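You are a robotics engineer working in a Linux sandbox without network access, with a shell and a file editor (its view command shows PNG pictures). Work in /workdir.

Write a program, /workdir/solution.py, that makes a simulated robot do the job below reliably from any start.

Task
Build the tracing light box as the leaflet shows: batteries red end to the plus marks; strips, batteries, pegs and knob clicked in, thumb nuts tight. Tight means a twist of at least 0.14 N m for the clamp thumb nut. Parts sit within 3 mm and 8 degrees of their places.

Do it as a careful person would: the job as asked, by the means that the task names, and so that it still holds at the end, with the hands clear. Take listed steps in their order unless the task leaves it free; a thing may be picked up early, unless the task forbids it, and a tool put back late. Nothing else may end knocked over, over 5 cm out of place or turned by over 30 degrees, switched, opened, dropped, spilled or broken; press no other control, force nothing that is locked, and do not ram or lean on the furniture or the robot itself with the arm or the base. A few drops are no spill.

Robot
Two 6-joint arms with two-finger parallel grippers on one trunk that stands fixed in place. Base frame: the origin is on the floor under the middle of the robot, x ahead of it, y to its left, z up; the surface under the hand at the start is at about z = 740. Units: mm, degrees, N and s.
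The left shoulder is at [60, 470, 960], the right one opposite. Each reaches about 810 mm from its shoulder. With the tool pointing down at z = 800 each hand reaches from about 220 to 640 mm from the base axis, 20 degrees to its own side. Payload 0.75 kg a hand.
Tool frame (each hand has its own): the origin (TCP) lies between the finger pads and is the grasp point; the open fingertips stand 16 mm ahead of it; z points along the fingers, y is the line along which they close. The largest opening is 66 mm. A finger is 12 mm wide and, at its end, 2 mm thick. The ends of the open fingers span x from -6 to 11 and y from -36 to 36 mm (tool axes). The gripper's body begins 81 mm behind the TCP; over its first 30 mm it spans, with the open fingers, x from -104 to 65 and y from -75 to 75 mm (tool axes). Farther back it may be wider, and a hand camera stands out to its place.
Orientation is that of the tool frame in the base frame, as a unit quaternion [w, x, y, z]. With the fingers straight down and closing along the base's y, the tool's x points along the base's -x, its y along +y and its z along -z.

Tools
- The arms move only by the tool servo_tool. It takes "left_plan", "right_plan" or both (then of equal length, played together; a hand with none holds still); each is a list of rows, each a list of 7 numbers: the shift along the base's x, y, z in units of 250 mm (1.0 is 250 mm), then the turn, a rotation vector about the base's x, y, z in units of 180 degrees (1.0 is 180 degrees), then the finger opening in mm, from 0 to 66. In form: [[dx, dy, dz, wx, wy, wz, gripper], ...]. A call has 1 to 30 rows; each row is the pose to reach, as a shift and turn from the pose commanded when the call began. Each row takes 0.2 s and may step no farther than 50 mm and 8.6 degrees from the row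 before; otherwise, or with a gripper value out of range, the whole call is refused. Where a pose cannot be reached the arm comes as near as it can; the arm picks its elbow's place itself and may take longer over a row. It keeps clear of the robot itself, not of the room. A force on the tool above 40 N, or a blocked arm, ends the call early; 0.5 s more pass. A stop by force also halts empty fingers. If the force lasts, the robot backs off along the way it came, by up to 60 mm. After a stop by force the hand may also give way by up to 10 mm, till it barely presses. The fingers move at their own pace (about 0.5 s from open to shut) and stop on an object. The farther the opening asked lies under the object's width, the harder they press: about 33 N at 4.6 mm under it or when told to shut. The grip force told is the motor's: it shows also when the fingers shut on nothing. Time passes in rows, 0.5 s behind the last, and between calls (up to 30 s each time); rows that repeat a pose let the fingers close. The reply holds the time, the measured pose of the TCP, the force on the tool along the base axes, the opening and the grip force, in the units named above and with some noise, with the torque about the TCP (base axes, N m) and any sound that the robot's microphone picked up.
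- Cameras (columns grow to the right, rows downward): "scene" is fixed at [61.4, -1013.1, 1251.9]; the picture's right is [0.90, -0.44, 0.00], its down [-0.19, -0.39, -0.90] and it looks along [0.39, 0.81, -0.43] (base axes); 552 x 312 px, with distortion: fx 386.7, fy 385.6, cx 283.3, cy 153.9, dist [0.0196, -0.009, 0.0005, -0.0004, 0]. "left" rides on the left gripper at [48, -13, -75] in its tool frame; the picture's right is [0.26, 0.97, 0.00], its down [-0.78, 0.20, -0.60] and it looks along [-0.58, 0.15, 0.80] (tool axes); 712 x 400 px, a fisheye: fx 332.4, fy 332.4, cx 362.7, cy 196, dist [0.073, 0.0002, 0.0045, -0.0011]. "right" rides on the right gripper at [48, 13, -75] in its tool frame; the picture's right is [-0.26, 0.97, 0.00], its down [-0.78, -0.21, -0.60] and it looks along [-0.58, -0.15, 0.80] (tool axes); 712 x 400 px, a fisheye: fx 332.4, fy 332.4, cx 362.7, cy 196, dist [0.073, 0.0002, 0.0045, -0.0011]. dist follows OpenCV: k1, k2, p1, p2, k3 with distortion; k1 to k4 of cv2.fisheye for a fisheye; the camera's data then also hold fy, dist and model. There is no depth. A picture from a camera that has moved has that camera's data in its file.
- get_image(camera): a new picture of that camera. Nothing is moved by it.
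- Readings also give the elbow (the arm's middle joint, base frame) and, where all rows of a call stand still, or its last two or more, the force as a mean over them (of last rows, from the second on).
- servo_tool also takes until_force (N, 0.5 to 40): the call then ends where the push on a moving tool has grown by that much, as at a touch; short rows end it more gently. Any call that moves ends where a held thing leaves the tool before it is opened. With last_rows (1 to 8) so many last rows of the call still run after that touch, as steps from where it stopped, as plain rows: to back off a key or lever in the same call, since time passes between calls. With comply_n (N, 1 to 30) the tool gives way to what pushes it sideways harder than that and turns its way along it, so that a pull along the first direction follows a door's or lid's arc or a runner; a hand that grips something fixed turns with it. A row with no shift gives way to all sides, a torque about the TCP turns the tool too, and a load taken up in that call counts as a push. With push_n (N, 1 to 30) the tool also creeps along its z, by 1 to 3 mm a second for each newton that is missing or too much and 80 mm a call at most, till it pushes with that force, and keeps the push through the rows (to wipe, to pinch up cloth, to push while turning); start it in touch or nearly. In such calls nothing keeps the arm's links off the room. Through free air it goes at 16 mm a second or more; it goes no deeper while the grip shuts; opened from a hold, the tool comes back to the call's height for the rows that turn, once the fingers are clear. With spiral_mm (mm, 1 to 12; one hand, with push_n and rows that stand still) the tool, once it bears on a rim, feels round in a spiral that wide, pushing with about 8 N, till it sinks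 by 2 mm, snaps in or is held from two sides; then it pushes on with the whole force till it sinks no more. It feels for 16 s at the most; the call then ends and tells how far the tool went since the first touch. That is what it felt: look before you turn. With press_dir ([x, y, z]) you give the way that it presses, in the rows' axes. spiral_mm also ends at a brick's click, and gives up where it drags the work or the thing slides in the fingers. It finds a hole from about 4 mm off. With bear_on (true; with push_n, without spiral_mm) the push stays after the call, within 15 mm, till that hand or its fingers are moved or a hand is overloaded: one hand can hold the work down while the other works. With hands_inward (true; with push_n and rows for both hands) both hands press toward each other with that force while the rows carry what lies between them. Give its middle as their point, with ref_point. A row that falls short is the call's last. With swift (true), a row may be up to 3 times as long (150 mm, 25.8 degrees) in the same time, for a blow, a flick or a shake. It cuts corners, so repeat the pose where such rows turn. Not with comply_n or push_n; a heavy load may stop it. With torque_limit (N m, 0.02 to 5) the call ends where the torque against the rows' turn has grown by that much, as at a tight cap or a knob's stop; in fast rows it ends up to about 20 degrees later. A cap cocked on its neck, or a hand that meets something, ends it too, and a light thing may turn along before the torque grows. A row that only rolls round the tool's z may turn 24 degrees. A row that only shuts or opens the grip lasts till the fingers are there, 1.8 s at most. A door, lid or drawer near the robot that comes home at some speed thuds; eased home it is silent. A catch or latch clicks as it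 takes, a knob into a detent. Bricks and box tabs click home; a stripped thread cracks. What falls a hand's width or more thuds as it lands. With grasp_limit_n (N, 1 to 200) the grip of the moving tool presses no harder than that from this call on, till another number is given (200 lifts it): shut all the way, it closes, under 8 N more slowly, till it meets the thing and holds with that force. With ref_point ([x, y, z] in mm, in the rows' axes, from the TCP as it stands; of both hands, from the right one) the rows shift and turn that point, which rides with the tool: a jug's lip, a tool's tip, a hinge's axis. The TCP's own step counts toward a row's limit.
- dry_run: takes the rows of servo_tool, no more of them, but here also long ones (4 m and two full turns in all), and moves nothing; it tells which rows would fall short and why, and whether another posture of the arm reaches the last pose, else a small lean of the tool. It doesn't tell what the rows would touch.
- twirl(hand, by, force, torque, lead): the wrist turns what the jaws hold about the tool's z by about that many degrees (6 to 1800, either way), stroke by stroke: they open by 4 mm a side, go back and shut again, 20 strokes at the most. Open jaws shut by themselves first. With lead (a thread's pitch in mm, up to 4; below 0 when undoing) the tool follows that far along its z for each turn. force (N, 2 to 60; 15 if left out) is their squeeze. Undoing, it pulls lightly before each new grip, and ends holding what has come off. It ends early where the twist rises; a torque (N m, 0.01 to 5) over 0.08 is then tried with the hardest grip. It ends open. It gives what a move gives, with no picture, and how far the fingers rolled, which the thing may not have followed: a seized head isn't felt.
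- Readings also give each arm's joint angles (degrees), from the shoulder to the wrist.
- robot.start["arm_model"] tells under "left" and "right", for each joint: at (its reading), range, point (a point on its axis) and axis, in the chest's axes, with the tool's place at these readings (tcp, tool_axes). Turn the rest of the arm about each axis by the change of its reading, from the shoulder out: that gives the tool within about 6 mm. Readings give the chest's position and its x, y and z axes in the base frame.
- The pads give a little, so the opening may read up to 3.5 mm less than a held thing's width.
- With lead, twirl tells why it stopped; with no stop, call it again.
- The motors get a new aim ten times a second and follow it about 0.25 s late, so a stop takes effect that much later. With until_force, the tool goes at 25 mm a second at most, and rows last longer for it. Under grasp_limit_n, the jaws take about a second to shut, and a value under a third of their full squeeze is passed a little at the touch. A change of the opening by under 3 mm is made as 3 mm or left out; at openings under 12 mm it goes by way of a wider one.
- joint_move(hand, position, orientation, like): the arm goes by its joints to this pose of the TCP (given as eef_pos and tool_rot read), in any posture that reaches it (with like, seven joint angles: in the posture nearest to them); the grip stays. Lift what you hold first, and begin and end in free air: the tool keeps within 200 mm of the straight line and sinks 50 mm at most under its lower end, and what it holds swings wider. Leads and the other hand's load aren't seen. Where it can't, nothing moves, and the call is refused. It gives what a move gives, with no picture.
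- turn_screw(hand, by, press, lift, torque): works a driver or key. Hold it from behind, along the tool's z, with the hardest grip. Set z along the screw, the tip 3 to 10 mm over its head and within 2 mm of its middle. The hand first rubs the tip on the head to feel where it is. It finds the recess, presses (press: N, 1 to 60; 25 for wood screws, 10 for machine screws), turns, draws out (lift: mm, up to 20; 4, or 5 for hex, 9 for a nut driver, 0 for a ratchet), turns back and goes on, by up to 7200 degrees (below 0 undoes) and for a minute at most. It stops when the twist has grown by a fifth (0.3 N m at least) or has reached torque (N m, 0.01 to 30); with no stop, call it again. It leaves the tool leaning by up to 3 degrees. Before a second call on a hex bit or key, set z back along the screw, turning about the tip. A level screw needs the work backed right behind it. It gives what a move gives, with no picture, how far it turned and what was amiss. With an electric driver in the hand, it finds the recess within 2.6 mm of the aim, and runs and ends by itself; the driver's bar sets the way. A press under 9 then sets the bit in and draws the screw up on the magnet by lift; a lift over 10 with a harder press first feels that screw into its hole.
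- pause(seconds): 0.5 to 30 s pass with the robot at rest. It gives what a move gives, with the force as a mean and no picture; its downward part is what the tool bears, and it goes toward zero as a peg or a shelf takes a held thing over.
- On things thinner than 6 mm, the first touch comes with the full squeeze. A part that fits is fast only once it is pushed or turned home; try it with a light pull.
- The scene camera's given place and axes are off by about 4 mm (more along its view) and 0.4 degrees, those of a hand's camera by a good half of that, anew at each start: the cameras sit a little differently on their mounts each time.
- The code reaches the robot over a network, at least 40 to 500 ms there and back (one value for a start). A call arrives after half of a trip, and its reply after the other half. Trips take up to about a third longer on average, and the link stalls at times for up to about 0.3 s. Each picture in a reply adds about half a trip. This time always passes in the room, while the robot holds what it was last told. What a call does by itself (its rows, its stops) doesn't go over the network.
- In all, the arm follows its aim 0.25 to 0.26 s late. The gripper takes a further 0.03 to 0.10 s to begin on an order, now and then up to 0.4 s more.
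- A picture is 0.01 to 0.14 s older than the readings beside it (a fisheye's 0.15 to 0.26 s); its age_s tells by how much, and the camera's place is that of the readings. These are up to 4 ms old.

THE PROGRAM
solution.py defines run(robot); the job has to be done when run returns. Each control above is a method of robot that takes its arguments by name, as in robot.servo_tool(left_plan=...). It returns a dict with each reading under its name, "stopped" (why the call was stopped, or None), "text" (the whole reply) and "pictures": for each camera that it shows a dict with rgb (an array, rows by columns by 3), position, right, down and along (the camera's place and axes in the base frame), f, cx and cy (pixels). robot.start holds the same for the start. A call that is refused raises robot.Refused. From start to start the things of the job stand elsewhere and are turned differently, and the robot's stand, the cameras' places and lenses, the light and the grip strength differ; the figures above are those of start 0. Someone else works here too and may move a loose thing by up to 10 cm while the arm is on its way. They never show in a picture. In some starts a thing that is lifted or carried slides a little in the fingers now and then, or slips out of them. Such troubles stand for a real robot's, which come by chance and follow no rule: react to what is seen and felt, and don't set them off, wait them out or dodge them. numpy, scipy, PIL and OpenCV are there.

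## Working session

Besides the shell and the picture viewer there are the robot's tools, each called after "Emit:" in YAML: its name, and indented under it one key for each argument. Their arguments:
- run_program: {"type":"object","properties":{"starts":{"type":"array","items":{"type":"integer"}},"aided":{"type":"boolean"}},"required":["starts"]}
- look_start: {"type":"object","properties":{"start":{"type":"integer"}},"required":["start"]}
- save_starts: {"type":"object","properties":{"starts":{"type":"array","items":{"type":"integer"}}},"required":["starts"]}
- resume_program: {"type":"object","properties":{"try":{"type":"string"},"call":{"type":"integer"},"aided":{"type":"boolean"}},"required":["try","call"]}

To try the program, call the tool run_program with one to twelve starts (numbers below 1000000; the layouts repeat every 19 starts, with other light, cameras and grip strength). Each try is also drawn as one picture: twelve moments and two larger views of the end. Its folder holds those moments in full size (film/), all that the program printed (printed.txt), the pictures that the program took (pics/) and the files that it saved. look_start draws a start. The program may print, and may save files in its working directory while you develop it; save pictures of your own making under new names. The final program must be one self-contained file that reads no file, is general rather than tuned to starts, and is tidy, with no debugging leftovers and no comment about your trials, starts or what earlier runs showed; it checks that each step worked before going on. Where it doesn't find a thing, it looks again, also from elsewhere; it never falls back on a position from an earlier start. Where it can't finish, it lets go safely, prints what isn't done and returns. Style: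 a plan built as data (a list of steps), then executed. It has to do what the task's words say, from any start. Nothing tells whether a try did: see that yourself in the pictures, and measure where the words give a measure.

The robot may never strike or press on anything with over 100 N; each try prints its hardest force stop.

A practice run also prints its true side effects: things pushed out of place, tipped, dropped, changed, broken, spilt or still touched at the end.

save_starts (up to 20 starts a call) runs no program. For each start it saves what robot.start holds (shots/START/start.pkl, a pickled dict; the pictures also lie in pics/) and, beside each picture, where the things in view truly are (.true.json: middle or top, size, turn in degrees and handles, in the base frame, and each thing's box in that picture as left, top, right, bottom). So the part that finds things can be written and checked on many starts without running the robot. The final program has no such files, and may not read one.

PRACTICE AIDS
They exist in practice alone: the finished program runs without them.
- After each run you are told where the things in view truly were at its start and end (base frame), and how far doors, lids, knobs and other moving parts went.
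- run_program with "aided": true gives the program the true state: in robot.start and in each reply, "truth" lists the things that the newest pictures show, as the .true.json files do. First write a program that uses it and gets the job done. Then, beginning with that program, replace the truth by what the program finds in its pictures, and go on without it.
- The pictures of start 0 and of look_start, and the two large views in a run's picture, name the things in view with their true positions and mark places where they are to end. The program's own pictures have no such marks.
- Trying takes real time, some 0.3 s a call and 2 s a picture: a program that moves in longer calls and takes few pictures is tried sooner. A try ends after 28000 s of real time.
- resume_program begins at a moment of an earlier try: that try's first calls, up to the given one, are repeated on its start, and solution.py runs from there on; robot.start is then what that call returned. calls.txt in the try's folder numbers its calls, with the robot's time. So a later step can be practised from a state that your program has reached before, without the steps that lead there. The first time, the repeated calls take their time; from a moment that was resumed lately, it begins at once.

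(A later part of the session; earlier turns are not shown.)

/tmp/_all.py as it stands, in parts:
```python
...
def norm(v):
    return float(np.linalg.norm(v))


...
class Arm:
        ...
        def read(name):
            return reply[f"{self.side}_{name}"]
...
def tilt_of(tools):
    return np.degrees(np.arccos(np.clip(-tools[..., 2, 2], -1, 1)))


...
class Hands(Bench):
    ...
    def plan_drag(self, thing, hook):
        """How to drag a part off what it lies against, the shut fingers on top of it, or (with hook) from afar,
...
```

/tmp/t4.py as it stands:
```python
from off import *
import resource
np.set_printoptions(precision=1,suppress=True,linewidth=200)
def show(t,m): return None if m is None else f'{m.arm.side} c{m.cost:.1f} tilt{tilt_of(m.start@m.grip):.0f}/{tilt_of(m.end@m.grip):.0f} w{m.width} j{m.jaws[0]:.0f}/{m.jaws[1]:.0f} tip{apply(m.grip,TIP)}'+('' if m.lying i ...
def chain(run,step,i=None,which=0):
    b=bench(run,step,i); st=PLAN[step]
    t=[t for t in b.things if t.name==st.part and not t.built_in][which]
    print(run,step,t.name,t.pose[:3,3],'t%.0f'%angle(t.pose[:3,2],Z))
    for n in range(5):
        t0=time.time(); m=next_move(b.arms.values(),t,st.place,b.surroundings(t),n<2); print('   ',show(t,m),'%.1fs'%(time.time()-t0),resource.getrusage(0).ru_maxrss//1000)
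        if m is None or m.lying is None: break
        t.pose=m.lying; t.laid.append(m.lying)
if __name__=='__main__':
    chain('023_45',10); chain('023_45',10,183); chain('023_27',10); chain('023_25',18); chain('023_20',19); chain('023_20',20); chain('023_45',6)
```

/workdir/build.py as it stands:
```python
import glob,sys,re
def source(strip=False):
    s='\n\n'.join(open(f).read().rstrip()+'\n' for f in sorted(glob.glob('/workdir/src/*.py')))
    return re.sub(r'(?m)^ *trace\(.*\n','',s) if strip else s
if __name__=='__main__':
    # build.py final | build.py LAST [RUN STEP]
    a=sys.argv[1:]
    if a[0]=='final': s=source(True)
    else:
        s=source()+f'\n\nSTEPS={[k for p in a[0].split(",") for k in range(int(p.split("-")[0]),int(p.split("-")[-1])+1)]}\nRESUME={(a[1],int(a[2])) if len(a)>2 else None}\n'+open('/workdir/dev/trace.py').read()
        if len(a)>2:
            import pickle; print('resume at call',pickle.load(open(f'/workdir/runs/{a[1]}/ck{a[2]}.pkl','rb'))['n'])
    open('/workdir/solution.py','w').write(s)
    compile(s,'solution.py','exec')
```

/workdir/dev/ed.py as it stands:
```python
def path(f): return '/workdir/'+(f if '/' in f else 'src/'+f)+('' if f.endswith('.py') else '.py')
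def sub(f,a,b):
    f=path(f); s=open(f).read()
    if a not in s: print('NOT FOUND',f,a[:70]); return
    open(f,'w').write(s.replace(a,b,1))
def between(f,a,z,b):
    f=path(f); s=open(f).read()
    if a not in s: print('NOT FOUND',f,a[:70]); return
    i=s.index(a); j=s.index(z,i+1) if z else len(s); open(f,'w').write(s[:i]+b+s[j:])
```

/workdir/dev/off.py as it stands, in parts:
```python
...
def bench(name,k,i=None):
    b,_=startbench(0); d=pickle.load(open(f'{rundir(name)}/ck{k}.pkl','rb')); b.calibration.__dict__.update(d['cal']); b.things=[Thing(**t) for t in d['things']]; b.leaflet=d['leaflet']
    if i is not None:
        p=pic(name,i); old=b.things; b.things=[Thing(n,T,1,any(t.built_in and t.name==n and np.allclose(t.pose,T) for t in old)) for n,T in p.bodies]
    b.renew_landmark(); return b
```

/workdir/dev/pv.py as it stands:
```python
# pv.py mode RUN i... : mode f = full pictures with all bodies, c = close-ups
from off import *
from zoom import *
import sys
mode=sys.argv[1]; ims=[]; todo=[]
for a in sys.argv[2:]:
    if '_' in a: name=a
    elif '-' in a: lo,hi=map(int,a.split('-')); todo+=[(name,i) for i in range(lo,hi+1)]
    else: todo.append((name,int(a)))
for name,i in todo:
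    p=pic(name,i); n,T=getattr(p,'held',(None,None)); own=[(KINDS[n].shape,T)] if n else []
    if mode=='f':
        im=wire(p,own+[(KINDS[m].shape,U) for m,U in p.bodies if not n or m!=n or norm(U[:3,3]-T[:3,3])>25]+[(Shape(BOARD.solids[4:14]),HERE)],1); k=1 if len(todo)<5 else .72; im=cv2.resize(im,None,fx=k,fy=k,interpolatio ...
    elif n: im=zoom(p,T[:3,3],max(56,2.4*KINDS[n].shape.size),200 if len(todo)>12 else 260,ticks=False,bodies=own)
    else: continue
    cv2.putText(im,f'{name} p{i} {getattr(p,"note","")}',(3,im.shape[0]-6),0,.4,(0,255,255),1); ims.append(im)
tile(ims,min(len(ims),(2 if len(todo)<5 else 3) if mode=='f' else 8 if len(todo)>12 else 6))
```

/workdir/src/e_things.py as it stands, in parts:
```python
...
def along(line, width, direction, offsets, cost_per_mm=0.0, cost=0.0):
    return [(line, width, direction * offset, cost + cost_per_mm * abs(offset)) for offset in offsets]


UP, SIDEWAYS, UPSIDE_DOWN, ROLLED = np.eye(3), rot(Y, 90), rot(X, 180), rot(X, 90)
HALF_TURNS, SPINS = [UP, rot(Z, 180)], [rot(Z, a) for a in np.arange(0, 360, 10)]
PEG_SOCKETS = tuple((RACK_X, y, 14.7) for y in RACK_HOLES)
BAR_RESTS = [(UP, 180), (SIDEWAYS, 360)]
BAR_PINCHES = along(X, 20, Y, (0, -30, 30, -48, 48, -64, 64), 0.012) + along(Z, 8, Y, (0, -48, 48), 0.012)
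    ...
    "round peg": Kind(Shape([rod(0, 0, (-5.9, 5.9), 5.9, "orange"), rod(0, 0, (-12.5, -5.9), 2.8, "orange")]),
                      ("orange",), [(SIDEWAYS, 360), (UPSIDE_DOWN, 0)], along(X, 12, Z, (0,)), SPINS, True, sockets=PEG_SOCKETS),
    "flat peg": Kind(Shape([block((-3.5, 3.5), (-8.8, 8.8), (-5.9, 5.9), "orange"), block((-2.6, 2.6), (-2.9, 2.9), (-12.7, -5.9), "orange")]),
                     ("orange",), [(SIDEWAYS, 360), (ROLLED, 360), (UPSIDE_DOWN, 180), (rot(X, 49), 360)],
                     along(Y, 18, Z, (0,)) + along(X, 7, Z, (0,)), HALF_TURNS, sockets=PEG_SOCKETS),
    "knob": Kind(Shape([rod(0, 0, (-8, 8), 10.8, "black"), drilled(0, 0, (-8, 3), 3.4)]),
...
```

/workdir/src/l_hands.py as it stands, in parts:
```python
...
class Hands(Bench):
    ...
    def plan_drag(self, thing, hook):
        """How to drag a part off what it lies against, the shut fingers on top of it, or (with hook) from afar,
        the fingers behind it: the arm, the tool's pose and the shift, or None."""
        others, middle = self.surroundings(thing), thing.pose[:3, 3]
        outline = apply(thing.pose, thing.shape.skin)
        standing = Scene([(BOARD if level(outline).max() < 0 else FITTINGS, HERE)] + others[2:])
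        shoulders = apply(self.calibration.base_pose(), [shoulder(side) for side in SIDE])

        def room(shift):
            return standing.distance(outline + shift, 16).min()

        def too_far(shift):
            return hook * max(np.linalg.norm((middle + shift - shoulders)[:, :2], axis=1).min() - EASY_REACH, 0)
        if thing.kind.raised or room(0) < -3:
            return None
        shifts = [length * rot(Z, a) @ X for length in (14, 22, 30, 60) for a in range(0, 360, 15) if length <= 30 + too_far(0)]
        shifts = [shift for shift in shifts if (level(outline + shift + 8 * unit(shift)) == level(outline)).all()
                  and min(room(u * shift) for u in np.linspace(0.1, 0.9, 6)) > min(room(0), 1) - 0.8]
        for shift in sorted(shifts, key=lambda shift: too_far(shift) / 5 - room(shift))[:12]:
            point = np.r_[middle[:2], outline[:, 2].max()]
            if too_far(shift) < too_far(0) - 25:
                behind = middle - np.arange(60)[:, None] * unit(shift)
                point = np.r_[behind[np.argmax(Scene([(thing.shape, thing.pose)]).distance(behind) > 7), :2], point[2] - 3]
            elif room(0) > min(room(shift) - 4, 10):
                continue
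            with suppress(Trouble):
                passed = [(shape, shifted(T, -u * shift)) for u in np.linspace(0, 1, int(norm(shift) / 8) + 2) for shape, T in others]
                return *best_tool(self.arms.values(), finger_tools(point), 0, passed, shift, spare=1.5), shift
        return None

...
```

```bash
cd /workdir; cat src/k_world.py src/p_plan.py; ./lg 037_93 19 20
```

```text
# ----------------------------------------------------------------------------------------------
# Looking
# ----------------------------------------------------------------------------------------------

SURVEY = dict(left=[(70, 290), (-185, 290), (-185, 90), (80, 70)],
              right=[(-185, -100), (-185, -300), (-185, -490), (60, -480), (90, -310), (90, -130)])
SECOND_SURVEY = dict(left=[(160, 420), (-60, 440), (-230, 420), (-60, 200), (-230, 190), (-60, 0), (140, 170)],
                     right=[(140, -30), (-60, -150), (-230, 0), (-230, -200), (-230, -400), (-60, -380), (-60, -580), (170, -560), (170, -380), (150, -220)])
LOOKOUTS = [(330, 260, 1040), (400, 190, 1000), (260, 200, 1040)]
SIDE_VIEWS = [(75, -12), (-75, -12), (0, 12), (150, -12)]         # the hand's swing and tilt
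SLANTS = [(0, -12), (0, 12), (0, -12), (45, 12), (-45, 12)]       # the same, for one survey after another
STOCK = [{"panel": 1}, {"scale bar": 1}, {"peg bar": 1}, {"battery": 4}, {"strip": 5}, {"nut": 4},
         {"flat peg": 2, "round peg": 1}, {"knob": 1}]
SURE = 0.9    # the worth above which a part counts as found


class Bench:
    """The two arms, and what is known of the things before them."""

    def __init__(self, robot):
        self.robot, self.calibration, self.things = robot, Calibration(), []
        self.leaflet = pose((140, -20, TABLE_LEVEL), rot(Y, LEAFLET_LEAN))
        self.arms = {side: Arm(robot, self.calibration, side) for side in SIDE}
        self.landmark, self.in_landmark, self.heights, self.duds = BOARD, [], HEIGHTS, []
        self.home = self.begun = self.last_move = None
        self.watchful = False    # whether a picture that does not fit the board means that it has moved
        self.unsettled = None    # while the board's place is in doubt: the pose that the robot's base had at it
        self.slants = itertools.cycle(SLANTS)

    def bodies(self, *but):
        held = {arm.held: arm.tool @ arm.hold for arm in self.arms.values() if arm.held}
        return [(thing.shape, held.get(thing, thing.pose)) for thing in self.things if thing not in but]

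    def renew_landmark(self):
        """The large parts that are built in count as part of the board."""
        large = [thing for thing in self.things if thing.built_in and thing.shape.size > 60]
        if large != self.in_landmark:
            self.in_landmark, self.landmark = large, joined([(BOARD, HERE)] + [(thing.shape, thing.pose) for thing in large])
            self.heights = height_map([(self.landmark, HERE)])

    def ground(self, point):
        return self.heights[np.abs(MAP_X - point[0]).argmin(), np.abs(MAP_Y - point[1]).argmin()]

    def photo(self, arm):
        """A picture of the arm's camera, with the pose that the calibration gives it."""
        reply = self.robot.get_image(camera=arm.side)
        arm.listen(reply)
        picture = Picture(reply["pictures"][arm.side], arm.cast)
        picture.reading, arm.cast = (arm.side, arm.joints, arm.told), picture.cast
        first = Calibration.FIRST[arm.side] + 12
        own = np.eye(42)[first:first + 6]
        spread = own @ self.calibration.spread @ own.T
        if arm.held is None and arm.opening > 60 and np.trace(spread[:3, :3]) > 0.03:
            found = finger_step(picture, self.calibration.mount(arm.side), arm.opening, spread + np.diag([0.1] * 3 + [1e-4] * 3))
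            if found:
                self.calibration.learn(own, *found)
        picture.free = finger_mask(picture, self.calibration.mount(arm.side), arm.opening)
        picture.pose = self.calibration.camera(*picture.reading)
        return picture

    def register(self, picture):
        """Fits the board in the picture and learns from that; tells whether the board is clearly not where it was."""
        views = [(picture, self.bodies(*self.in_landmark))]
        slopes = self.calibration.board_slopes(*picture.reading)
        spread = slopes @ self.calibration.spread @ slopes.T
        ahead = picture.on_level(picture.centre - (0, 90), 0)
        sway = max(norm(picture.project(apply(moved(HERE, step), ahead)) - picture.project(ahead))
                   for step in np.linalg.cholesky(spread + 1e-9 * np.eye(6)).T)
        if sway > 6:
            rough = fit_body(views, self.landmark, HERE, spread, (40, 20), None, 100)
            picture.pose = inv(rough.pose) @ picture.pose
            fit = fit_body(views, self.landmark, HERE, spread / 9, (12, 6, 3), GRID, 60)
            fit.pose = rough.pose @ fit.pose
        else:
            fit = fit_body(views, self.landmark, HERE, spread, (int(6 + 3 * sway), 3), GRID, 12)
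        picture.registered = fit.match > 0.3 and fit.count > 60
        trace("register", picture, fit)
        if not picture.registered:
            picture.pose = self.calibration.camera(*picture.reading)
            return fit.count > 200 and fit.match < 0.28
        seen = inv(fit.pose) @ self.calibration.camera(*picture.reading)
        self.calibration.learn(slopes, gap(HERE, fit.pose), fit.information / 3)
        picture.pose = seen
        return False

    def look(self, arm):
        picture = self.photo(arm)
        if self.register(picture) and self.watchful:
            self.doubt_board()
            raise Trouble("the board has moved")
        return picture

    def find_board(self, lookouts=(None, *LOOKOUTS)):
        """Finds the board by its mat, from where the hands are, or else from lookouts high above the table."""
        pictures = []
        for lookout in lookouts:
            for arm in self.arms.values():
                if lookout:
                    self.park(arm, lookout)
                pictures.append(self.photo(arm))
            for picture in pictures:
                picture.pose = self.calibration.camera(*picture.reading)
            board = rough_board(pictures)
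            if board is not None:
                self.calibration.base = inv(board) @ self.calibration.base_pose()
                self.calibration.forget_board()
                for picture in pictures:
                    picture.pose = self.calibration.camera(*picture.reading)
                    self.register(picture)
                if all(picture.registered for picture in pictures[-2:]):
                    return [picture for picture in pictures if picture.registered]
        raise Trouble("the board cannot be found")

    def doubt_board(self):
        if self.unsettled is None:
            self.unsettled = self.calibration.base_pose()

    def settle_board(self):
        """The board's place is known again; what does not lie on it has stayed where it was."""
        motion, self.unsettled = self.calibration.base_pose() @ inv(self.unsettled), None
        self.watchful = norm(motion[:3, 3]) > 5
        trace("settled", motion[:3, 3], heading(motion[:, 0]))
        self.leaflet = motion @ self.leaflet
        for thing in list(self.things):
            levels = level(apply(thing.pose, thing.shape.skin))
            if any(thing is arm.held for arm in self.arms.values()):
                continue
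            if levels.max() < 0 and thing.pose[0, 3] > MAT_X[0]:
                thing.pose = motion @ thing.pose
            elif levels.min() < 0 and thing.shape.size < 60 and not (thing.pose[0, 3] < RACK_X and level(thing.pose[:3, 3]) == 0):
                self.things.remove(thing)

    def surroundings(self, but=None):
        return [(BOARD, HERE), (TABLE, HERE), (LEAFLET, self.leaflet), (TRUNK, self.calibration.base_pose())] + self.bodies(but)

    def room(self, scene, tool, opening, load=None, within=20.0):
        """How near the hand, and the points it carries, come to the scene at a tool pose."""
        return min(hand_room(scene, tool, opening, within), within if load is None else scene.distance(apply(tool, load), within).min())

    def outward(self, arm, point):
        return heading(point - apply(self.calibration.base_pose(), shoulder(arm.side)))

    def raised(self, arm, joints, by):
        """Joint angles with the hand that much higher, and drawn in as far as the arm needs for that."""
        tool = arm.tool_at(joints)
        inward = -rot(Z, self.outward(arm, tool[:3, 3])) @ X
        options = (arm.solve(shifted(tool, by * Z + back * inward)) for back in (0, 8, 20, 40, 70, -25, -60))
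        return next((found for found in options if found is not None), joints)

    def travel(self, arm, joints, jaws=None):
        """Takes the hand to these joint angles through free air, by the lowest way that leaves it room."""
        if not arm.anchored:
            arm.anchor()
        scene = Scene([body for body in self.surroundings(arm.held) if body[0] is not TRUNK])
        load = None if arm.held is None else apply(arm.hold, arm.held.shape.skin)
        width, ends = max(arm.opening, jaws or 0), [arm.exact_joints(), joints]
        places = np.array([arm.tool_at(end)[:3, 3] for end in ends])
        at_ends = np.array([self.room(scene, arm.tool_at(end), width, load) for end in ends])

        def spare(tool):
            needed = at_ends - 2 + 0.2 * np.linalg.norm(places - tool[:3, 3], axis=1)
            return self.room(scene, tool, width, load) - min(14, *needed)
        best = (-np.inf, None)
        for rise in (None, 0, 35, 80, 140):
            over = [] if rise is None else [self.raised(arm, end, places[:, 2].max() + rise - z) for end, z in zip(ends, places[:, 2])]
            best = max(best, (min(spare(arm.tool_at(way)) for way in arm.sweep(over + [joints], 8)), over), key=lambda option: option[0])
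            if best[0] >= 0:
                break
        trace("way", best[0], rise)
        return arm.follow(arm.sweep(best[1] + [joints], 36 if arm.held is None else 28), jaws)

    def park(self, arm, place=(330, 430, 990)):
        """Takes the hand to a place on its own side, given from the robot's base."""
        joints = arm.solve(self.calibration.base_pose() @ pose(np.multiply(place, (1, -SIDE[arm.side], 1)), DOWN))
        if np.abs(joints - arm.joints).max() > 6:
            self.travel(arm, joints)

    def viewpoint(self, arm, point, distance, swing=0, least_tilt=-12):
        """Joint angles from which the arm's camera sees a point clear of the fingers, steeply from above."""
        scene, mount = Scene(self.surroundings(arm.held)), self.calibration.mount(arm.side)
        aim = apply(mount, distance * unit((0, -0.28, 1)))
        for tilt, less in itertools.product(range(least_tilt, 45, 8), (1, 0.5)):
            axes = rot(Z, self.outward(arm, point)) @ rot(Y, -tilt) @ rot(Z, swing * less) @ DOWN
            tool = pose(point - axes @ aim, axes)
            joints = arm.solve(tool)
            if joints is not None and self.room(scene, tool, OPEN) > 18:
                return joints
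        return None

    def survey(self, round_trip):
        pictures, slant = [], next(self.slants)
        for side, places in round_trip.items():
            arm = self.arms[side]
            self.make_way(arm)
            for place in places:
                views = (self.viewpoint(arm, np.r_[place, 0.0], 245, *way) for way in (slant, SLANTS[0]))
                joints = next((view for view in views if view is not None), None)
                if joints is not None:
                    self.travel(arm, joints, OPEN)
                    pictures.append(self.look(arm))
        return pictures

    def make_way(self, arm):
        for other in self.arms.values():
            if other is not arm:
                self.park(other)

    def free_cells(self):
        ahead, aside = np.moveaxis((MAP - self.leaflet[:2, 3]) @ rot(Z, heading(self.leaflet[:, 0]))[:2, :2], -1, 0)
        return (ahead < -4) | (np.abs(aside) > 212 + 0.5 * ahead)

    def missing(self):
        """For each group of like kinds, how many of each have not been found."""
        names = [thing.name for thing in self.things]
        groups = [{name: count - names.count(name) for name, count in group.items() if count > names.count(name)} for group in STOCK]
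        return [group for group in groups if group]

    def take_stock(self, pictures):
        """Finds what is missing; places where a closer look showed nothing come last."""
        allowed = self.free_cells()
        for duds in (self.duds, [])[not self.duds:]:
            for wanted in self.missing():
                near = [np.linalg.norm(MAP - dud.pose[:2, 3], axis=2) < 15 for dud in duds if dud.name in wanted]
                self.things += search(wanted, pictures, [(BOARD, HERE)] + self.bodies(), self.heights, allowed & ~np.any(near, axis=0))
# ----------------------------------------------------------------------------------------------
# The plan
# ----------------------------------------------------------------------------------------------

@dataclass
class Step:
    title: str
    action: callable
    part: str = None
    place: np.ndarray = None


PLAN = [
    Step("find the box and the parts", Builder.get_bearings),
    Step("draw the board within easy reach", Builder.draw_board_near),
    *[Step(f"click in battery {k + 1}", Builder.click_in, "battery", pose((x, HOLDERS_Y, 20.4), ROLLED))
      for k, x in enumerate(HOLDERS_X[::-1])],
    *[Step(f"click in LED strip {k + 1}", Builder.click_in, "strip", pose((0, y, 16.6))) for k, y in enumerate((0, 29, -29, 58, -58))],
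    Step("lay on the diffuser panel", Builder.set_in, "panel", pose((0, 0, 31.6))),
    Step("put the scale bar on the near studs", Builder.set_in, "scale bar", pose((-70, 0, 37.5))),
    Step("put the peg bar on the far studs", Builder.set_in, "peg bar", pose((70, 0, 37.5))),
    *[Step(f"screw on thumb nut {k + 1}", Builder.screw_on, "nut", pose((x, y, 47.6))) for k, (x, y) in enumerate(STUDS)],
    Step("click in the round peg", Builder.click_in, "round peg", pose((70, 0, 47.3))),
    *[Step(f"click in flat peg {k + 1}", Builder.click_in, "flat peg", pose((70, y, 47.3))) for k, y in enumerate((40, -40))],
    Step("click on the knob", Builder.click_in, "knob", pose((SHAFT_X, HOLDERS_Y, 24))),
    Step("push the board back", Builder.push_board_back),
    Step("take the hands away", Builder.clear_hands),
]
TRIES = 7


def carry_out(builder, step, trouble=None):
    """Does one step, beginning anew after a trouble; gives the last trouble if it could not be done."""
    builder.begun, builder.watchful = None, builder.home is not None
    for arm in builder.arms.values():
        arm.shunned = {}
    for _ in range(TRIES):
        try:
            if trouble:
                builder.recover(builder.begun)
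            if step.part is None:
                step.action(builder)
                return None
            thing, builder.last_move = builder.choose(step.part, step.place), None
            step.action(builder, thing, step.place)
            thing.pose, thing.built_in = step.place, True
            builder.renew_landmark()
            return None
        except (Trouble, builder.robot.Refused) as error:
            trace("TROUBLE", error)
            trouble = error
            if builder.last_move:
                shun(builder.last_move.arm, step.part, builder.last_move.grip)
    return trouble


def run(robot):
    builder = Builder(robot)
    for k, step in enumerate(PLAN):
        trouble = carry_out(builder, step)
        if trouble:
            for last in PLAN[-2:]:
                carry_out(builder, last, trouble)
            print(f"Stopped, as {trouble}. Not done: " + "; ".join(left.title for left in PLAN[k:-2] or [step]))
            return
    print("The light box is built.")
1833#753 ===== 19 click in flat peg 1
1833#753 move flat peg [-22.8 157. 3.7] t90 w1.03 left c18.3 tilt0/0 w18 j44/31 tip[-1. 0. -0.] LAY[-72. 303.] t90 lean0 on9
1837#755 refit flat peg [-21.9 156.6 3.3] t91 w1.27 p155 m0.72
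1843#758 drag 0 [-0.1 -0.2 1.1] F4 0.0
1847#759 drag 5 [5. 7.3 0.9] F10 0.0
1854#765 refit flat peg [-20.4 150.5 3. ] t90 w1.23 p156 m0.68
1854#765 move flat peg [-20.4 150.5 3. ] t90 w1.23 left c12.0 tilt0/0 w18 j25/31 tip[-1. 0. -0.] LAY[-72. 303.] t90 lean0 on9
1862#767 refit flat peg [-21. 150.6 3.5] t90 w1.30 p157 m0.65
1866#769 miss [-0.1 0.1 0.8]
1879#774 tipped -30
1879#774 held 0.69 [1.1 0.4 -1.8 -0.1 -38.2 0.2] p158 m0.76 o 16.8
1888#780 refit flat peg [-71.9 302.9 3.1] t90 w1.32 p159 m0.77
1888#780 move flat peg [-71.9 302.9 3.1] t90 w1.32 left c10.0 tilt40/50 w18 j31/31 tip[-1.5 0. 1.3]
1900#783 refit flat peg [-72.7 302. 3.4] t89 w1.38 p160 m0.67
1904#785 miss [-0.6 0.9 -0.2]
1915#790 held 0.71 [0.3 -0.1 -0.4 -0. -0.8 0. ] p161 m0.65 o 16.8
1919#792 feel 0 [1.5 -1. 6.3] F0 16.8
1925#793 feel 3 [0. -0. 5.1] F0 16.8
1930#794 feel 4 [-0.2 -0. 4.9] F-1 16.8
1936#795 feel 5 [0.7 0.3 4. ] F2 16.8
1936#796 held 0.75 [0. -0.1 -0.4 0. -3.6 0. ] p162 m0.62 o 16.8
1940#797 push 8 [0.1 -0.5 4.2] F6 16.8
1943#798 push 13 [-0.7 -0.2 2.7] F14 16.8
1947#799 > heard: snap
1947#799 push 19 [-0.8 -0.1 -1. ] F16 16.8
1954#805 inspect [0.7 0.2 1.9] w1.35 f0.74 p163 m0.57
1954#805 ===== 20 click in flat peg 2
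1954#805 move flat peg [-205.8 -25.1 3.4] t90 w0.96 None
1962#808 refit flat peg [-205.4 -25.9 3.5] t91 w1.18 p164 m0.67
1969#811 drag 0 [-1. -0.1 0.9] F4 0.0
1972#812 drag 5 [-1. -2.3 1. ] F1 0.0
1980#818 refit flat peg [-211.3 -6.6 3.3] t91 w1.27 p165 m0.67
1980#818 move flat peg [-211.3 -6.6 3.3] t91 w1.27 None
1980#818 TROUBLE the flat peg cannot be taken
1980#818 move flat peg [-211.3 -6.6 3.3] t91 w1.27 None
1980#818 TROUBLE the flat peg cannot be taken
1980#818 move flat peg [-211.3 -6.6 3.3] t91 w1.27 None
1980#818 TROUBLE the flat peg cannot be taken
1990#821 NOREG p166 0.00 n0
2027#842 NOREG p176 0.00 n0
2032#846 stock missing [] weak []
2032#846 move flat peg [-211.3 -5.9 3.8] t90 w1.10 None
2032#846 TROUBLE the flat peg cannot be taken
2032#846 move flat peg [-211.3 -5.9 3.8] t90 w1.10 None
2032#846 TROUBLE the flat peg cannot be taken
2032#846 move flat peg [-211.3 -5.9 3.8] t90 w1.10 None
2032#846 TROUBLE the flat peg cannot be taken
2045#849 NOREG p179 0.00 n0
2048#851 NOREG p180 0.73 n46
2088#874 stock missing [{'flat peg': 1}] weak []
2134#896 stock missing [] weak []
2134#896 move flat peg [-211.5 -6.2 4. ] t90 w1.09 None
2134#896 TROUBLE the flat peg cannot be taken
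```

```bash
cd /workdir; cat > /tmp/e.py <<'EOF'
from ed import *
sub('e_things.py', '''("orange",), [(SIDEWAYS, 360), (UPSIDE_DOWN, 0)], along(X, 12, Z, (0,)), SPINS, True, sockets=PEG_SOCKETS),''',
 '''("orange",), [(SIDEWAYS, 360), (UPSIDE_DOWN, 0)], along(X, 12, Z, (0,)) + PEG_ENDS, SPINS, True, sockets=PEG_SOCKETS),''')
sub('e_things.py', '''along(Y, 18, Z, (0,)) + along(X, 7, Z, (0,)), HALF_TURNS, sockets=PEG_SOCKETS),''',
 '''along(Y, 18, Z, (0,)) + along(X, 7, Z, (0,)) + PEG_ENDS, HALF_TURNS, sockets=PEG_SOCKETS),''')
sub('e_things.py', '''BAR_RESTS = ''', '''PEG_ENDS = along(Z, 18.5, Z, (-3.3,), cost=1.5)
BAR_RESTS = ''')
sub('l_hands.py', '''for length in (14, 22, 30, 60) for a in range(0, 360, 15) if length <= 30 + too_far(0)]''',
 '''for length in (14, 22, 30, 60, 90) for a in range(0, 360, 15) if hook or length <= 30]''')
sub('l_hands.py', '''key=lambda shift: too_far(shift) / 5 - room(shift))[:12]:''', '''key=lambda shift: too_far(shift) / 5 + norm(shift) / 20 - room(shift))[:12]:''')
EOF
./py /tmp/e.py; cat py; python build.py 0-23; ./py dev/pv.py f 037_93 164 165
```

```text
#!/bin/sh
PYTHONPATH=$PYTHONPATH:/workdir:/workdir/dev exec python "$@"
```

View /workdir/v/a.png

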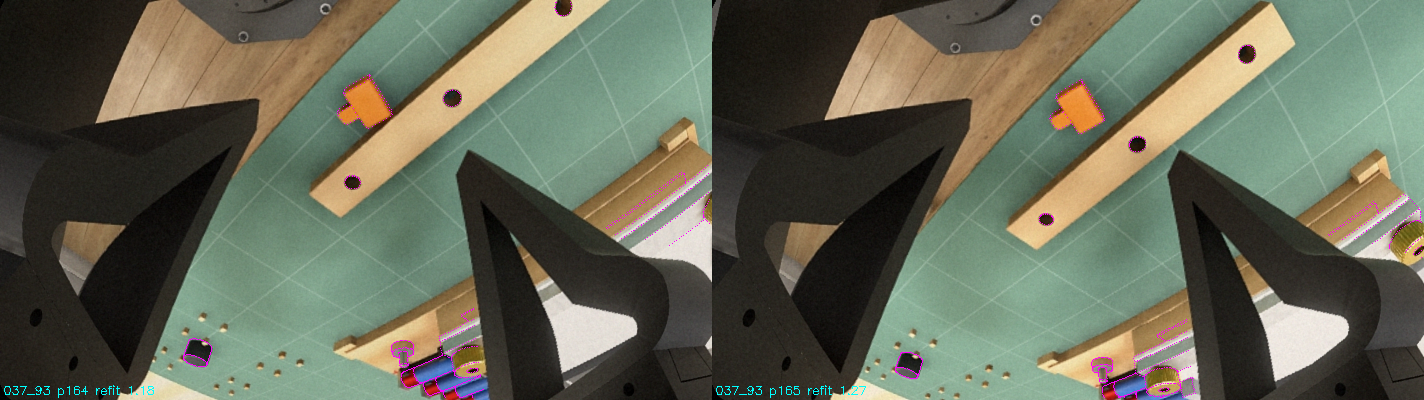

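```bash
cd /workdir; cat dev/off.py; cat > /tmp/t27.py <<'EOF'
exec(open('/tmp/t4.py').read().split('if __name__')[0])
chain('037_93',20)
b=bench('037_93',20); t=[t for t in b.things if t.name=='flat peg' and not t.built_in][0]
t0=time.time(); d=b.plan_drag(t,True); print(d and (d[0].side,tilt_of(d[1]),d[2]),time.time()-t0)
EOF
./py /tmp/t27.py
```

```text
from lib import *
from types import SimpleNamespace as NS
import glob,os
def trace(*a): pass
import lib; lib.trace=trace
def startbench(s):
    r=pickle.load(open(f'/workdir/shots/{s}/start.pkl','rb')); b=Builder(NS(start=r,get_image=lambda camera:r)); b.park=lambda *a:None; return b,b.find_board()
def rundir(name): return glob.glob(f'/workdir/runs/{name.replace("_","*_start")}')[0]
def pic(name,i):
    D=rundir(name); d=pickle.load(open(f'{D}/pk/{i}.pkl','rb')); d['free']=cv2.imdecode(d['free'],0)>0
    d['rgb']=np.ascontiguousarray(cv2.imread(sorted((f for f in glob.glob(D+'/pics/*.png') if '/000_' not in f),key=lambda f:int(f.split('/')[-1].split('_')[0]))[i])[...,::-1]); return revive(d)
def bench(name,k,i=None):
    b,_=startbench(0); d=pickle.load(open(f'{rundir(name)}/ck{k}.pkl','rb')); b.calibration.__dict__.update(d['cal']); b.things=[Thing(**t) for t in d['things']]; b.leaflet=d['leaflet']
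    if i is not None:
        p=pic(name,i); old=b.things; b.things=[Thing(n,T,1,any(t.built_in and t.name==n and np.allclose(t.pose,T) for t in old)) for n,T in p.bodies]
    b.renew_landmark(); return b
037_93 20 flat peg [-205.8  -25.1    3.4] t90
    left c13.3 tilt10/8 w18.5 j32/26 tip[-1.   0.2 -3.3] LAY[-72. 303.] t90 lean18 on8.7 1.1s 128
    left c8.7 tilt50/40 w18.0 j31/31 tip[1.3 0.  1.5] 1.1s 128
('left', np.float64(0.0), array([ -0., -90.,   0.])) 0.16657376289367676
```

```bash
cd /workdir; python build.py 20-23 037_start93 20
```

```text
resume at call 805
```

Emit:
resume_program:
  try: "037_start93"
  call: 805

```text
start 93: the program ran to its end; ended at 2168 s after 103 calls; force stops 0; side effects: none; picture: runs/038_start93/film.png
truly, at the start (base frame, mm): diffuser panel middle [518.0, 366.0, 765.0], turned -9.0 degrees; peg bar middle [385.0, 315.0, 761.0], turned -90.0 degrees; scale bar middle [325.0, 315.0, 761.0], turned -90.0 degrees; battery middle [456.0, -371.0, 747.0], turned 7.0 degrees; battery middle [404.0, -380.0, 747.0], turned -172.0 degrees; battery middle [563.0, -207.0, 756.0], turned 91.0 degrees; battery middle [380.0, -260.0, 756.0], turned -72.0 degrees; led strip middle [536.0, -379.0, 746.0], turned -162.0 degrees; led strip middle [435.0, -140.0, 755.0], turned 32.0 degrees; led strip middle [302.0, -56.0, 755.0], turned 17.0 degrees; led strip middle [550.0, -120.0, 755.0], turned 98.0 degrees; led strip middle [530.0, -295.0, 755.0], turned -90.0 degrees; clamp thumb nut middle [377.0, 170.0, 755.0], turned -90.0 degrees; clamp thumb nut middle [590.0, 222.0, 755.0], turned 122.0 degrees; clamp thumb nut middle [624.0, 83.0, 750.0], turned -99.0 degrees; clamp thumb nut middle [377.0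, 5.0, 755.0], turned -90.0 degrees
truly, at the end (base frame, mm): diffuser panel middle [504.0, 90.0, 787.0], turned 90.0 degrees; peg bar middle [574.0, 90.0, 786.0], turned -90.0 degrees; scale bar middle [436.0, 90.0, 786.0], turned -90.0 degrees; battery middle [509.0, -45.0, 771.0], turned -90.0 degrees; battery middle [539.0, -45.0, 770.0], turned -90.0 degrees; battery middle [479.0, -45.0, 770.0], turned -90.0 degrees; battery middle [569.0, -45.0, 770.0], turned -90.0 degrees; clamp thumb nut middle [436.0, 12.0, 796.0], turned 13.0 degrees; clamp thumb nut middle [574.0, 12.0, 796.0], turned -103.0 degrees; clamp thumb nut middle [435.0, 168.0, 796.0], turned 43.0 degrees; flat peg middle [574.0, 130.0, 792.0], turned 90.0 degrees; round peg middle [574.0, 90.0, 793.0], turned -40.0 degrees; flat peg middle [574.0, 50.0, 793.0], turned 90.0 degrees; dimmer knob middle [446.0, -45.0, 773.0], turned 141.0 degrees
done
```

```bash
cd /workdir; ls runs | tail -3; ./lg 038_93 20 23; tail -3 runs/038_start93/printed.txt
```

```text
037_start77
037_start93
038_start93
1954#805 ===== 20 click in flat peg 2
1954#805 move flat peg [-205.8 -25.1 3.4] t90 w0.96 left c13.3 tilt10/8 w18.5 j32/26 tip[-1. 0.2 -3.3] LAY[-72. 303.] t90 lean18 on9
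1964#808 refit flat peg [-205.4 -25.9 3.7] t89 w1.22 p0 m0.63
1974#813 miss [0.7 -0.9 -0.3]
1982#817 held 0.56 [-0.5 0.3 0.3 0. 0. -0.2] p1 m0.79 o 17.7
1993#824 refit flat peg [-71.6 304.1 3.4] t90 w1.30 p2 m0.77
1993#824 move flat peg [-71.6 304.1 3.4] t90 w1.30 left c8.8 tilt50/40 w18.0 j31/31 tip[1.3 0. 1.5]
2000#826 refit flat peg [-72.1 304. 3.2] t90 w1.25 p3 m0.80
2004#828 miss [-0.2 -0.2 -0.4]
2016#833 held 0.67 [-0.3 0.2 1. -0.1 -0.7 0.1] p4 m0.73 o 16.8
2020#835 feel 0 [1.3 -0.4 6.2] F1 16.8
2026#836 feel 3 [-0.4 0.2 5.5] F2 16.8
2032#837 feel 4 [0. 0.2 4.6] F3 16.8
2038#838 feel 5 [-0.6 0.2 4.1] F5 16.8
2038#839 held 0.56 [-0.7 -0.1 0.5 0. -5.6 -0.1] p5 m0.76 o 16.8
2041#840 push 8 [0.1 0.5 3.9] F6 16.8
2045#841 push 13 [-0.4 0.4 1.9] F10 16.8
2048#842 push 19 [-0.7 0.6 1.2] F17 16.8
2055#848 inspect [0.3 1.8 1. ] w1.26 f0.57 p6 m0.70
2070#855 push 9 [-0.6 1.7 0.6] F11 0.0
2073#856 > heard: snap
2073#856 push 15 [-0.6 1.2 -2.1] F15 0.0
2081#862 inspect [0.3 0. 3. ] w1.29 f0.64 p8 m0.67
2081#862 ===== 21 click on the knob
2081#862 move knob [-158.9 -280.7 7.8] t1 w1.27 right c0.3 tilt5/5 w22 j35/35 tip[0. -0.3 -4. ]
2090#865 refit knob [-158. -281.4 7.9] t2 w1.34 p9 m0.63
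2094#867 miss [0.8 0.5 0.7]
2101#871 held 0.75 [-1.5 -0.1 0.3 0. -0.7 -0. ] p10 m0.61 o 20.9
2105#873 feel 0 [0.1 -0.1 7.1] F0 20.9
2107#874 feel 0 [0.1 -0.2 3.7] F1 20.9
2109#875 feel 0 [0.4 0.2 0.7] F1 20.9
2109#876 held 0.71 [-0.2 0. 0.3 -0. 0.1 0. ] p11 m0.67 o 20.9
2112#877 push 8 [0. -0.2 0. ] F3 20.9
2116#878 > heard: snap
2116#878 push 13 [-0.1 -0.5 -1.5] F11 20.9
2124#884 inspect [0.4 0.2 2.1] w1.25 f0.80 p12 m0.59
2124#884 ===== 22 push the board back
2140#890 slide 14 [-32. -3.3 1.9] F-18 20.0
2141#891 slide 17 [-31.9 -3.4 1.8] F-22 20.0
2143#892 slide 20 [-31.7 -3.5 1.8] F-22 20.0
2144#893 slide 15 [-16.3 -6.9 2.4] F-13 20.0
2146#894 slide 18 [-16.2 -7.1 2.2] F-23 20.3
2147#895 slide 21 [-16. -6.9 2.1] F-21 20.3
2148#896 slide 24 [-15.6 -7. 2.1] F-23 20.3
2150#897 slide 19 [0.5 -7.2 2.6] F-20 20.0
2164#907 settled [-36.5 5.8 0. ] -1.028926551313262
2164#907 board [503.9 95.4 749.7] 0.92023007844697
2164#907 ===== 23 take the hands away
done
```

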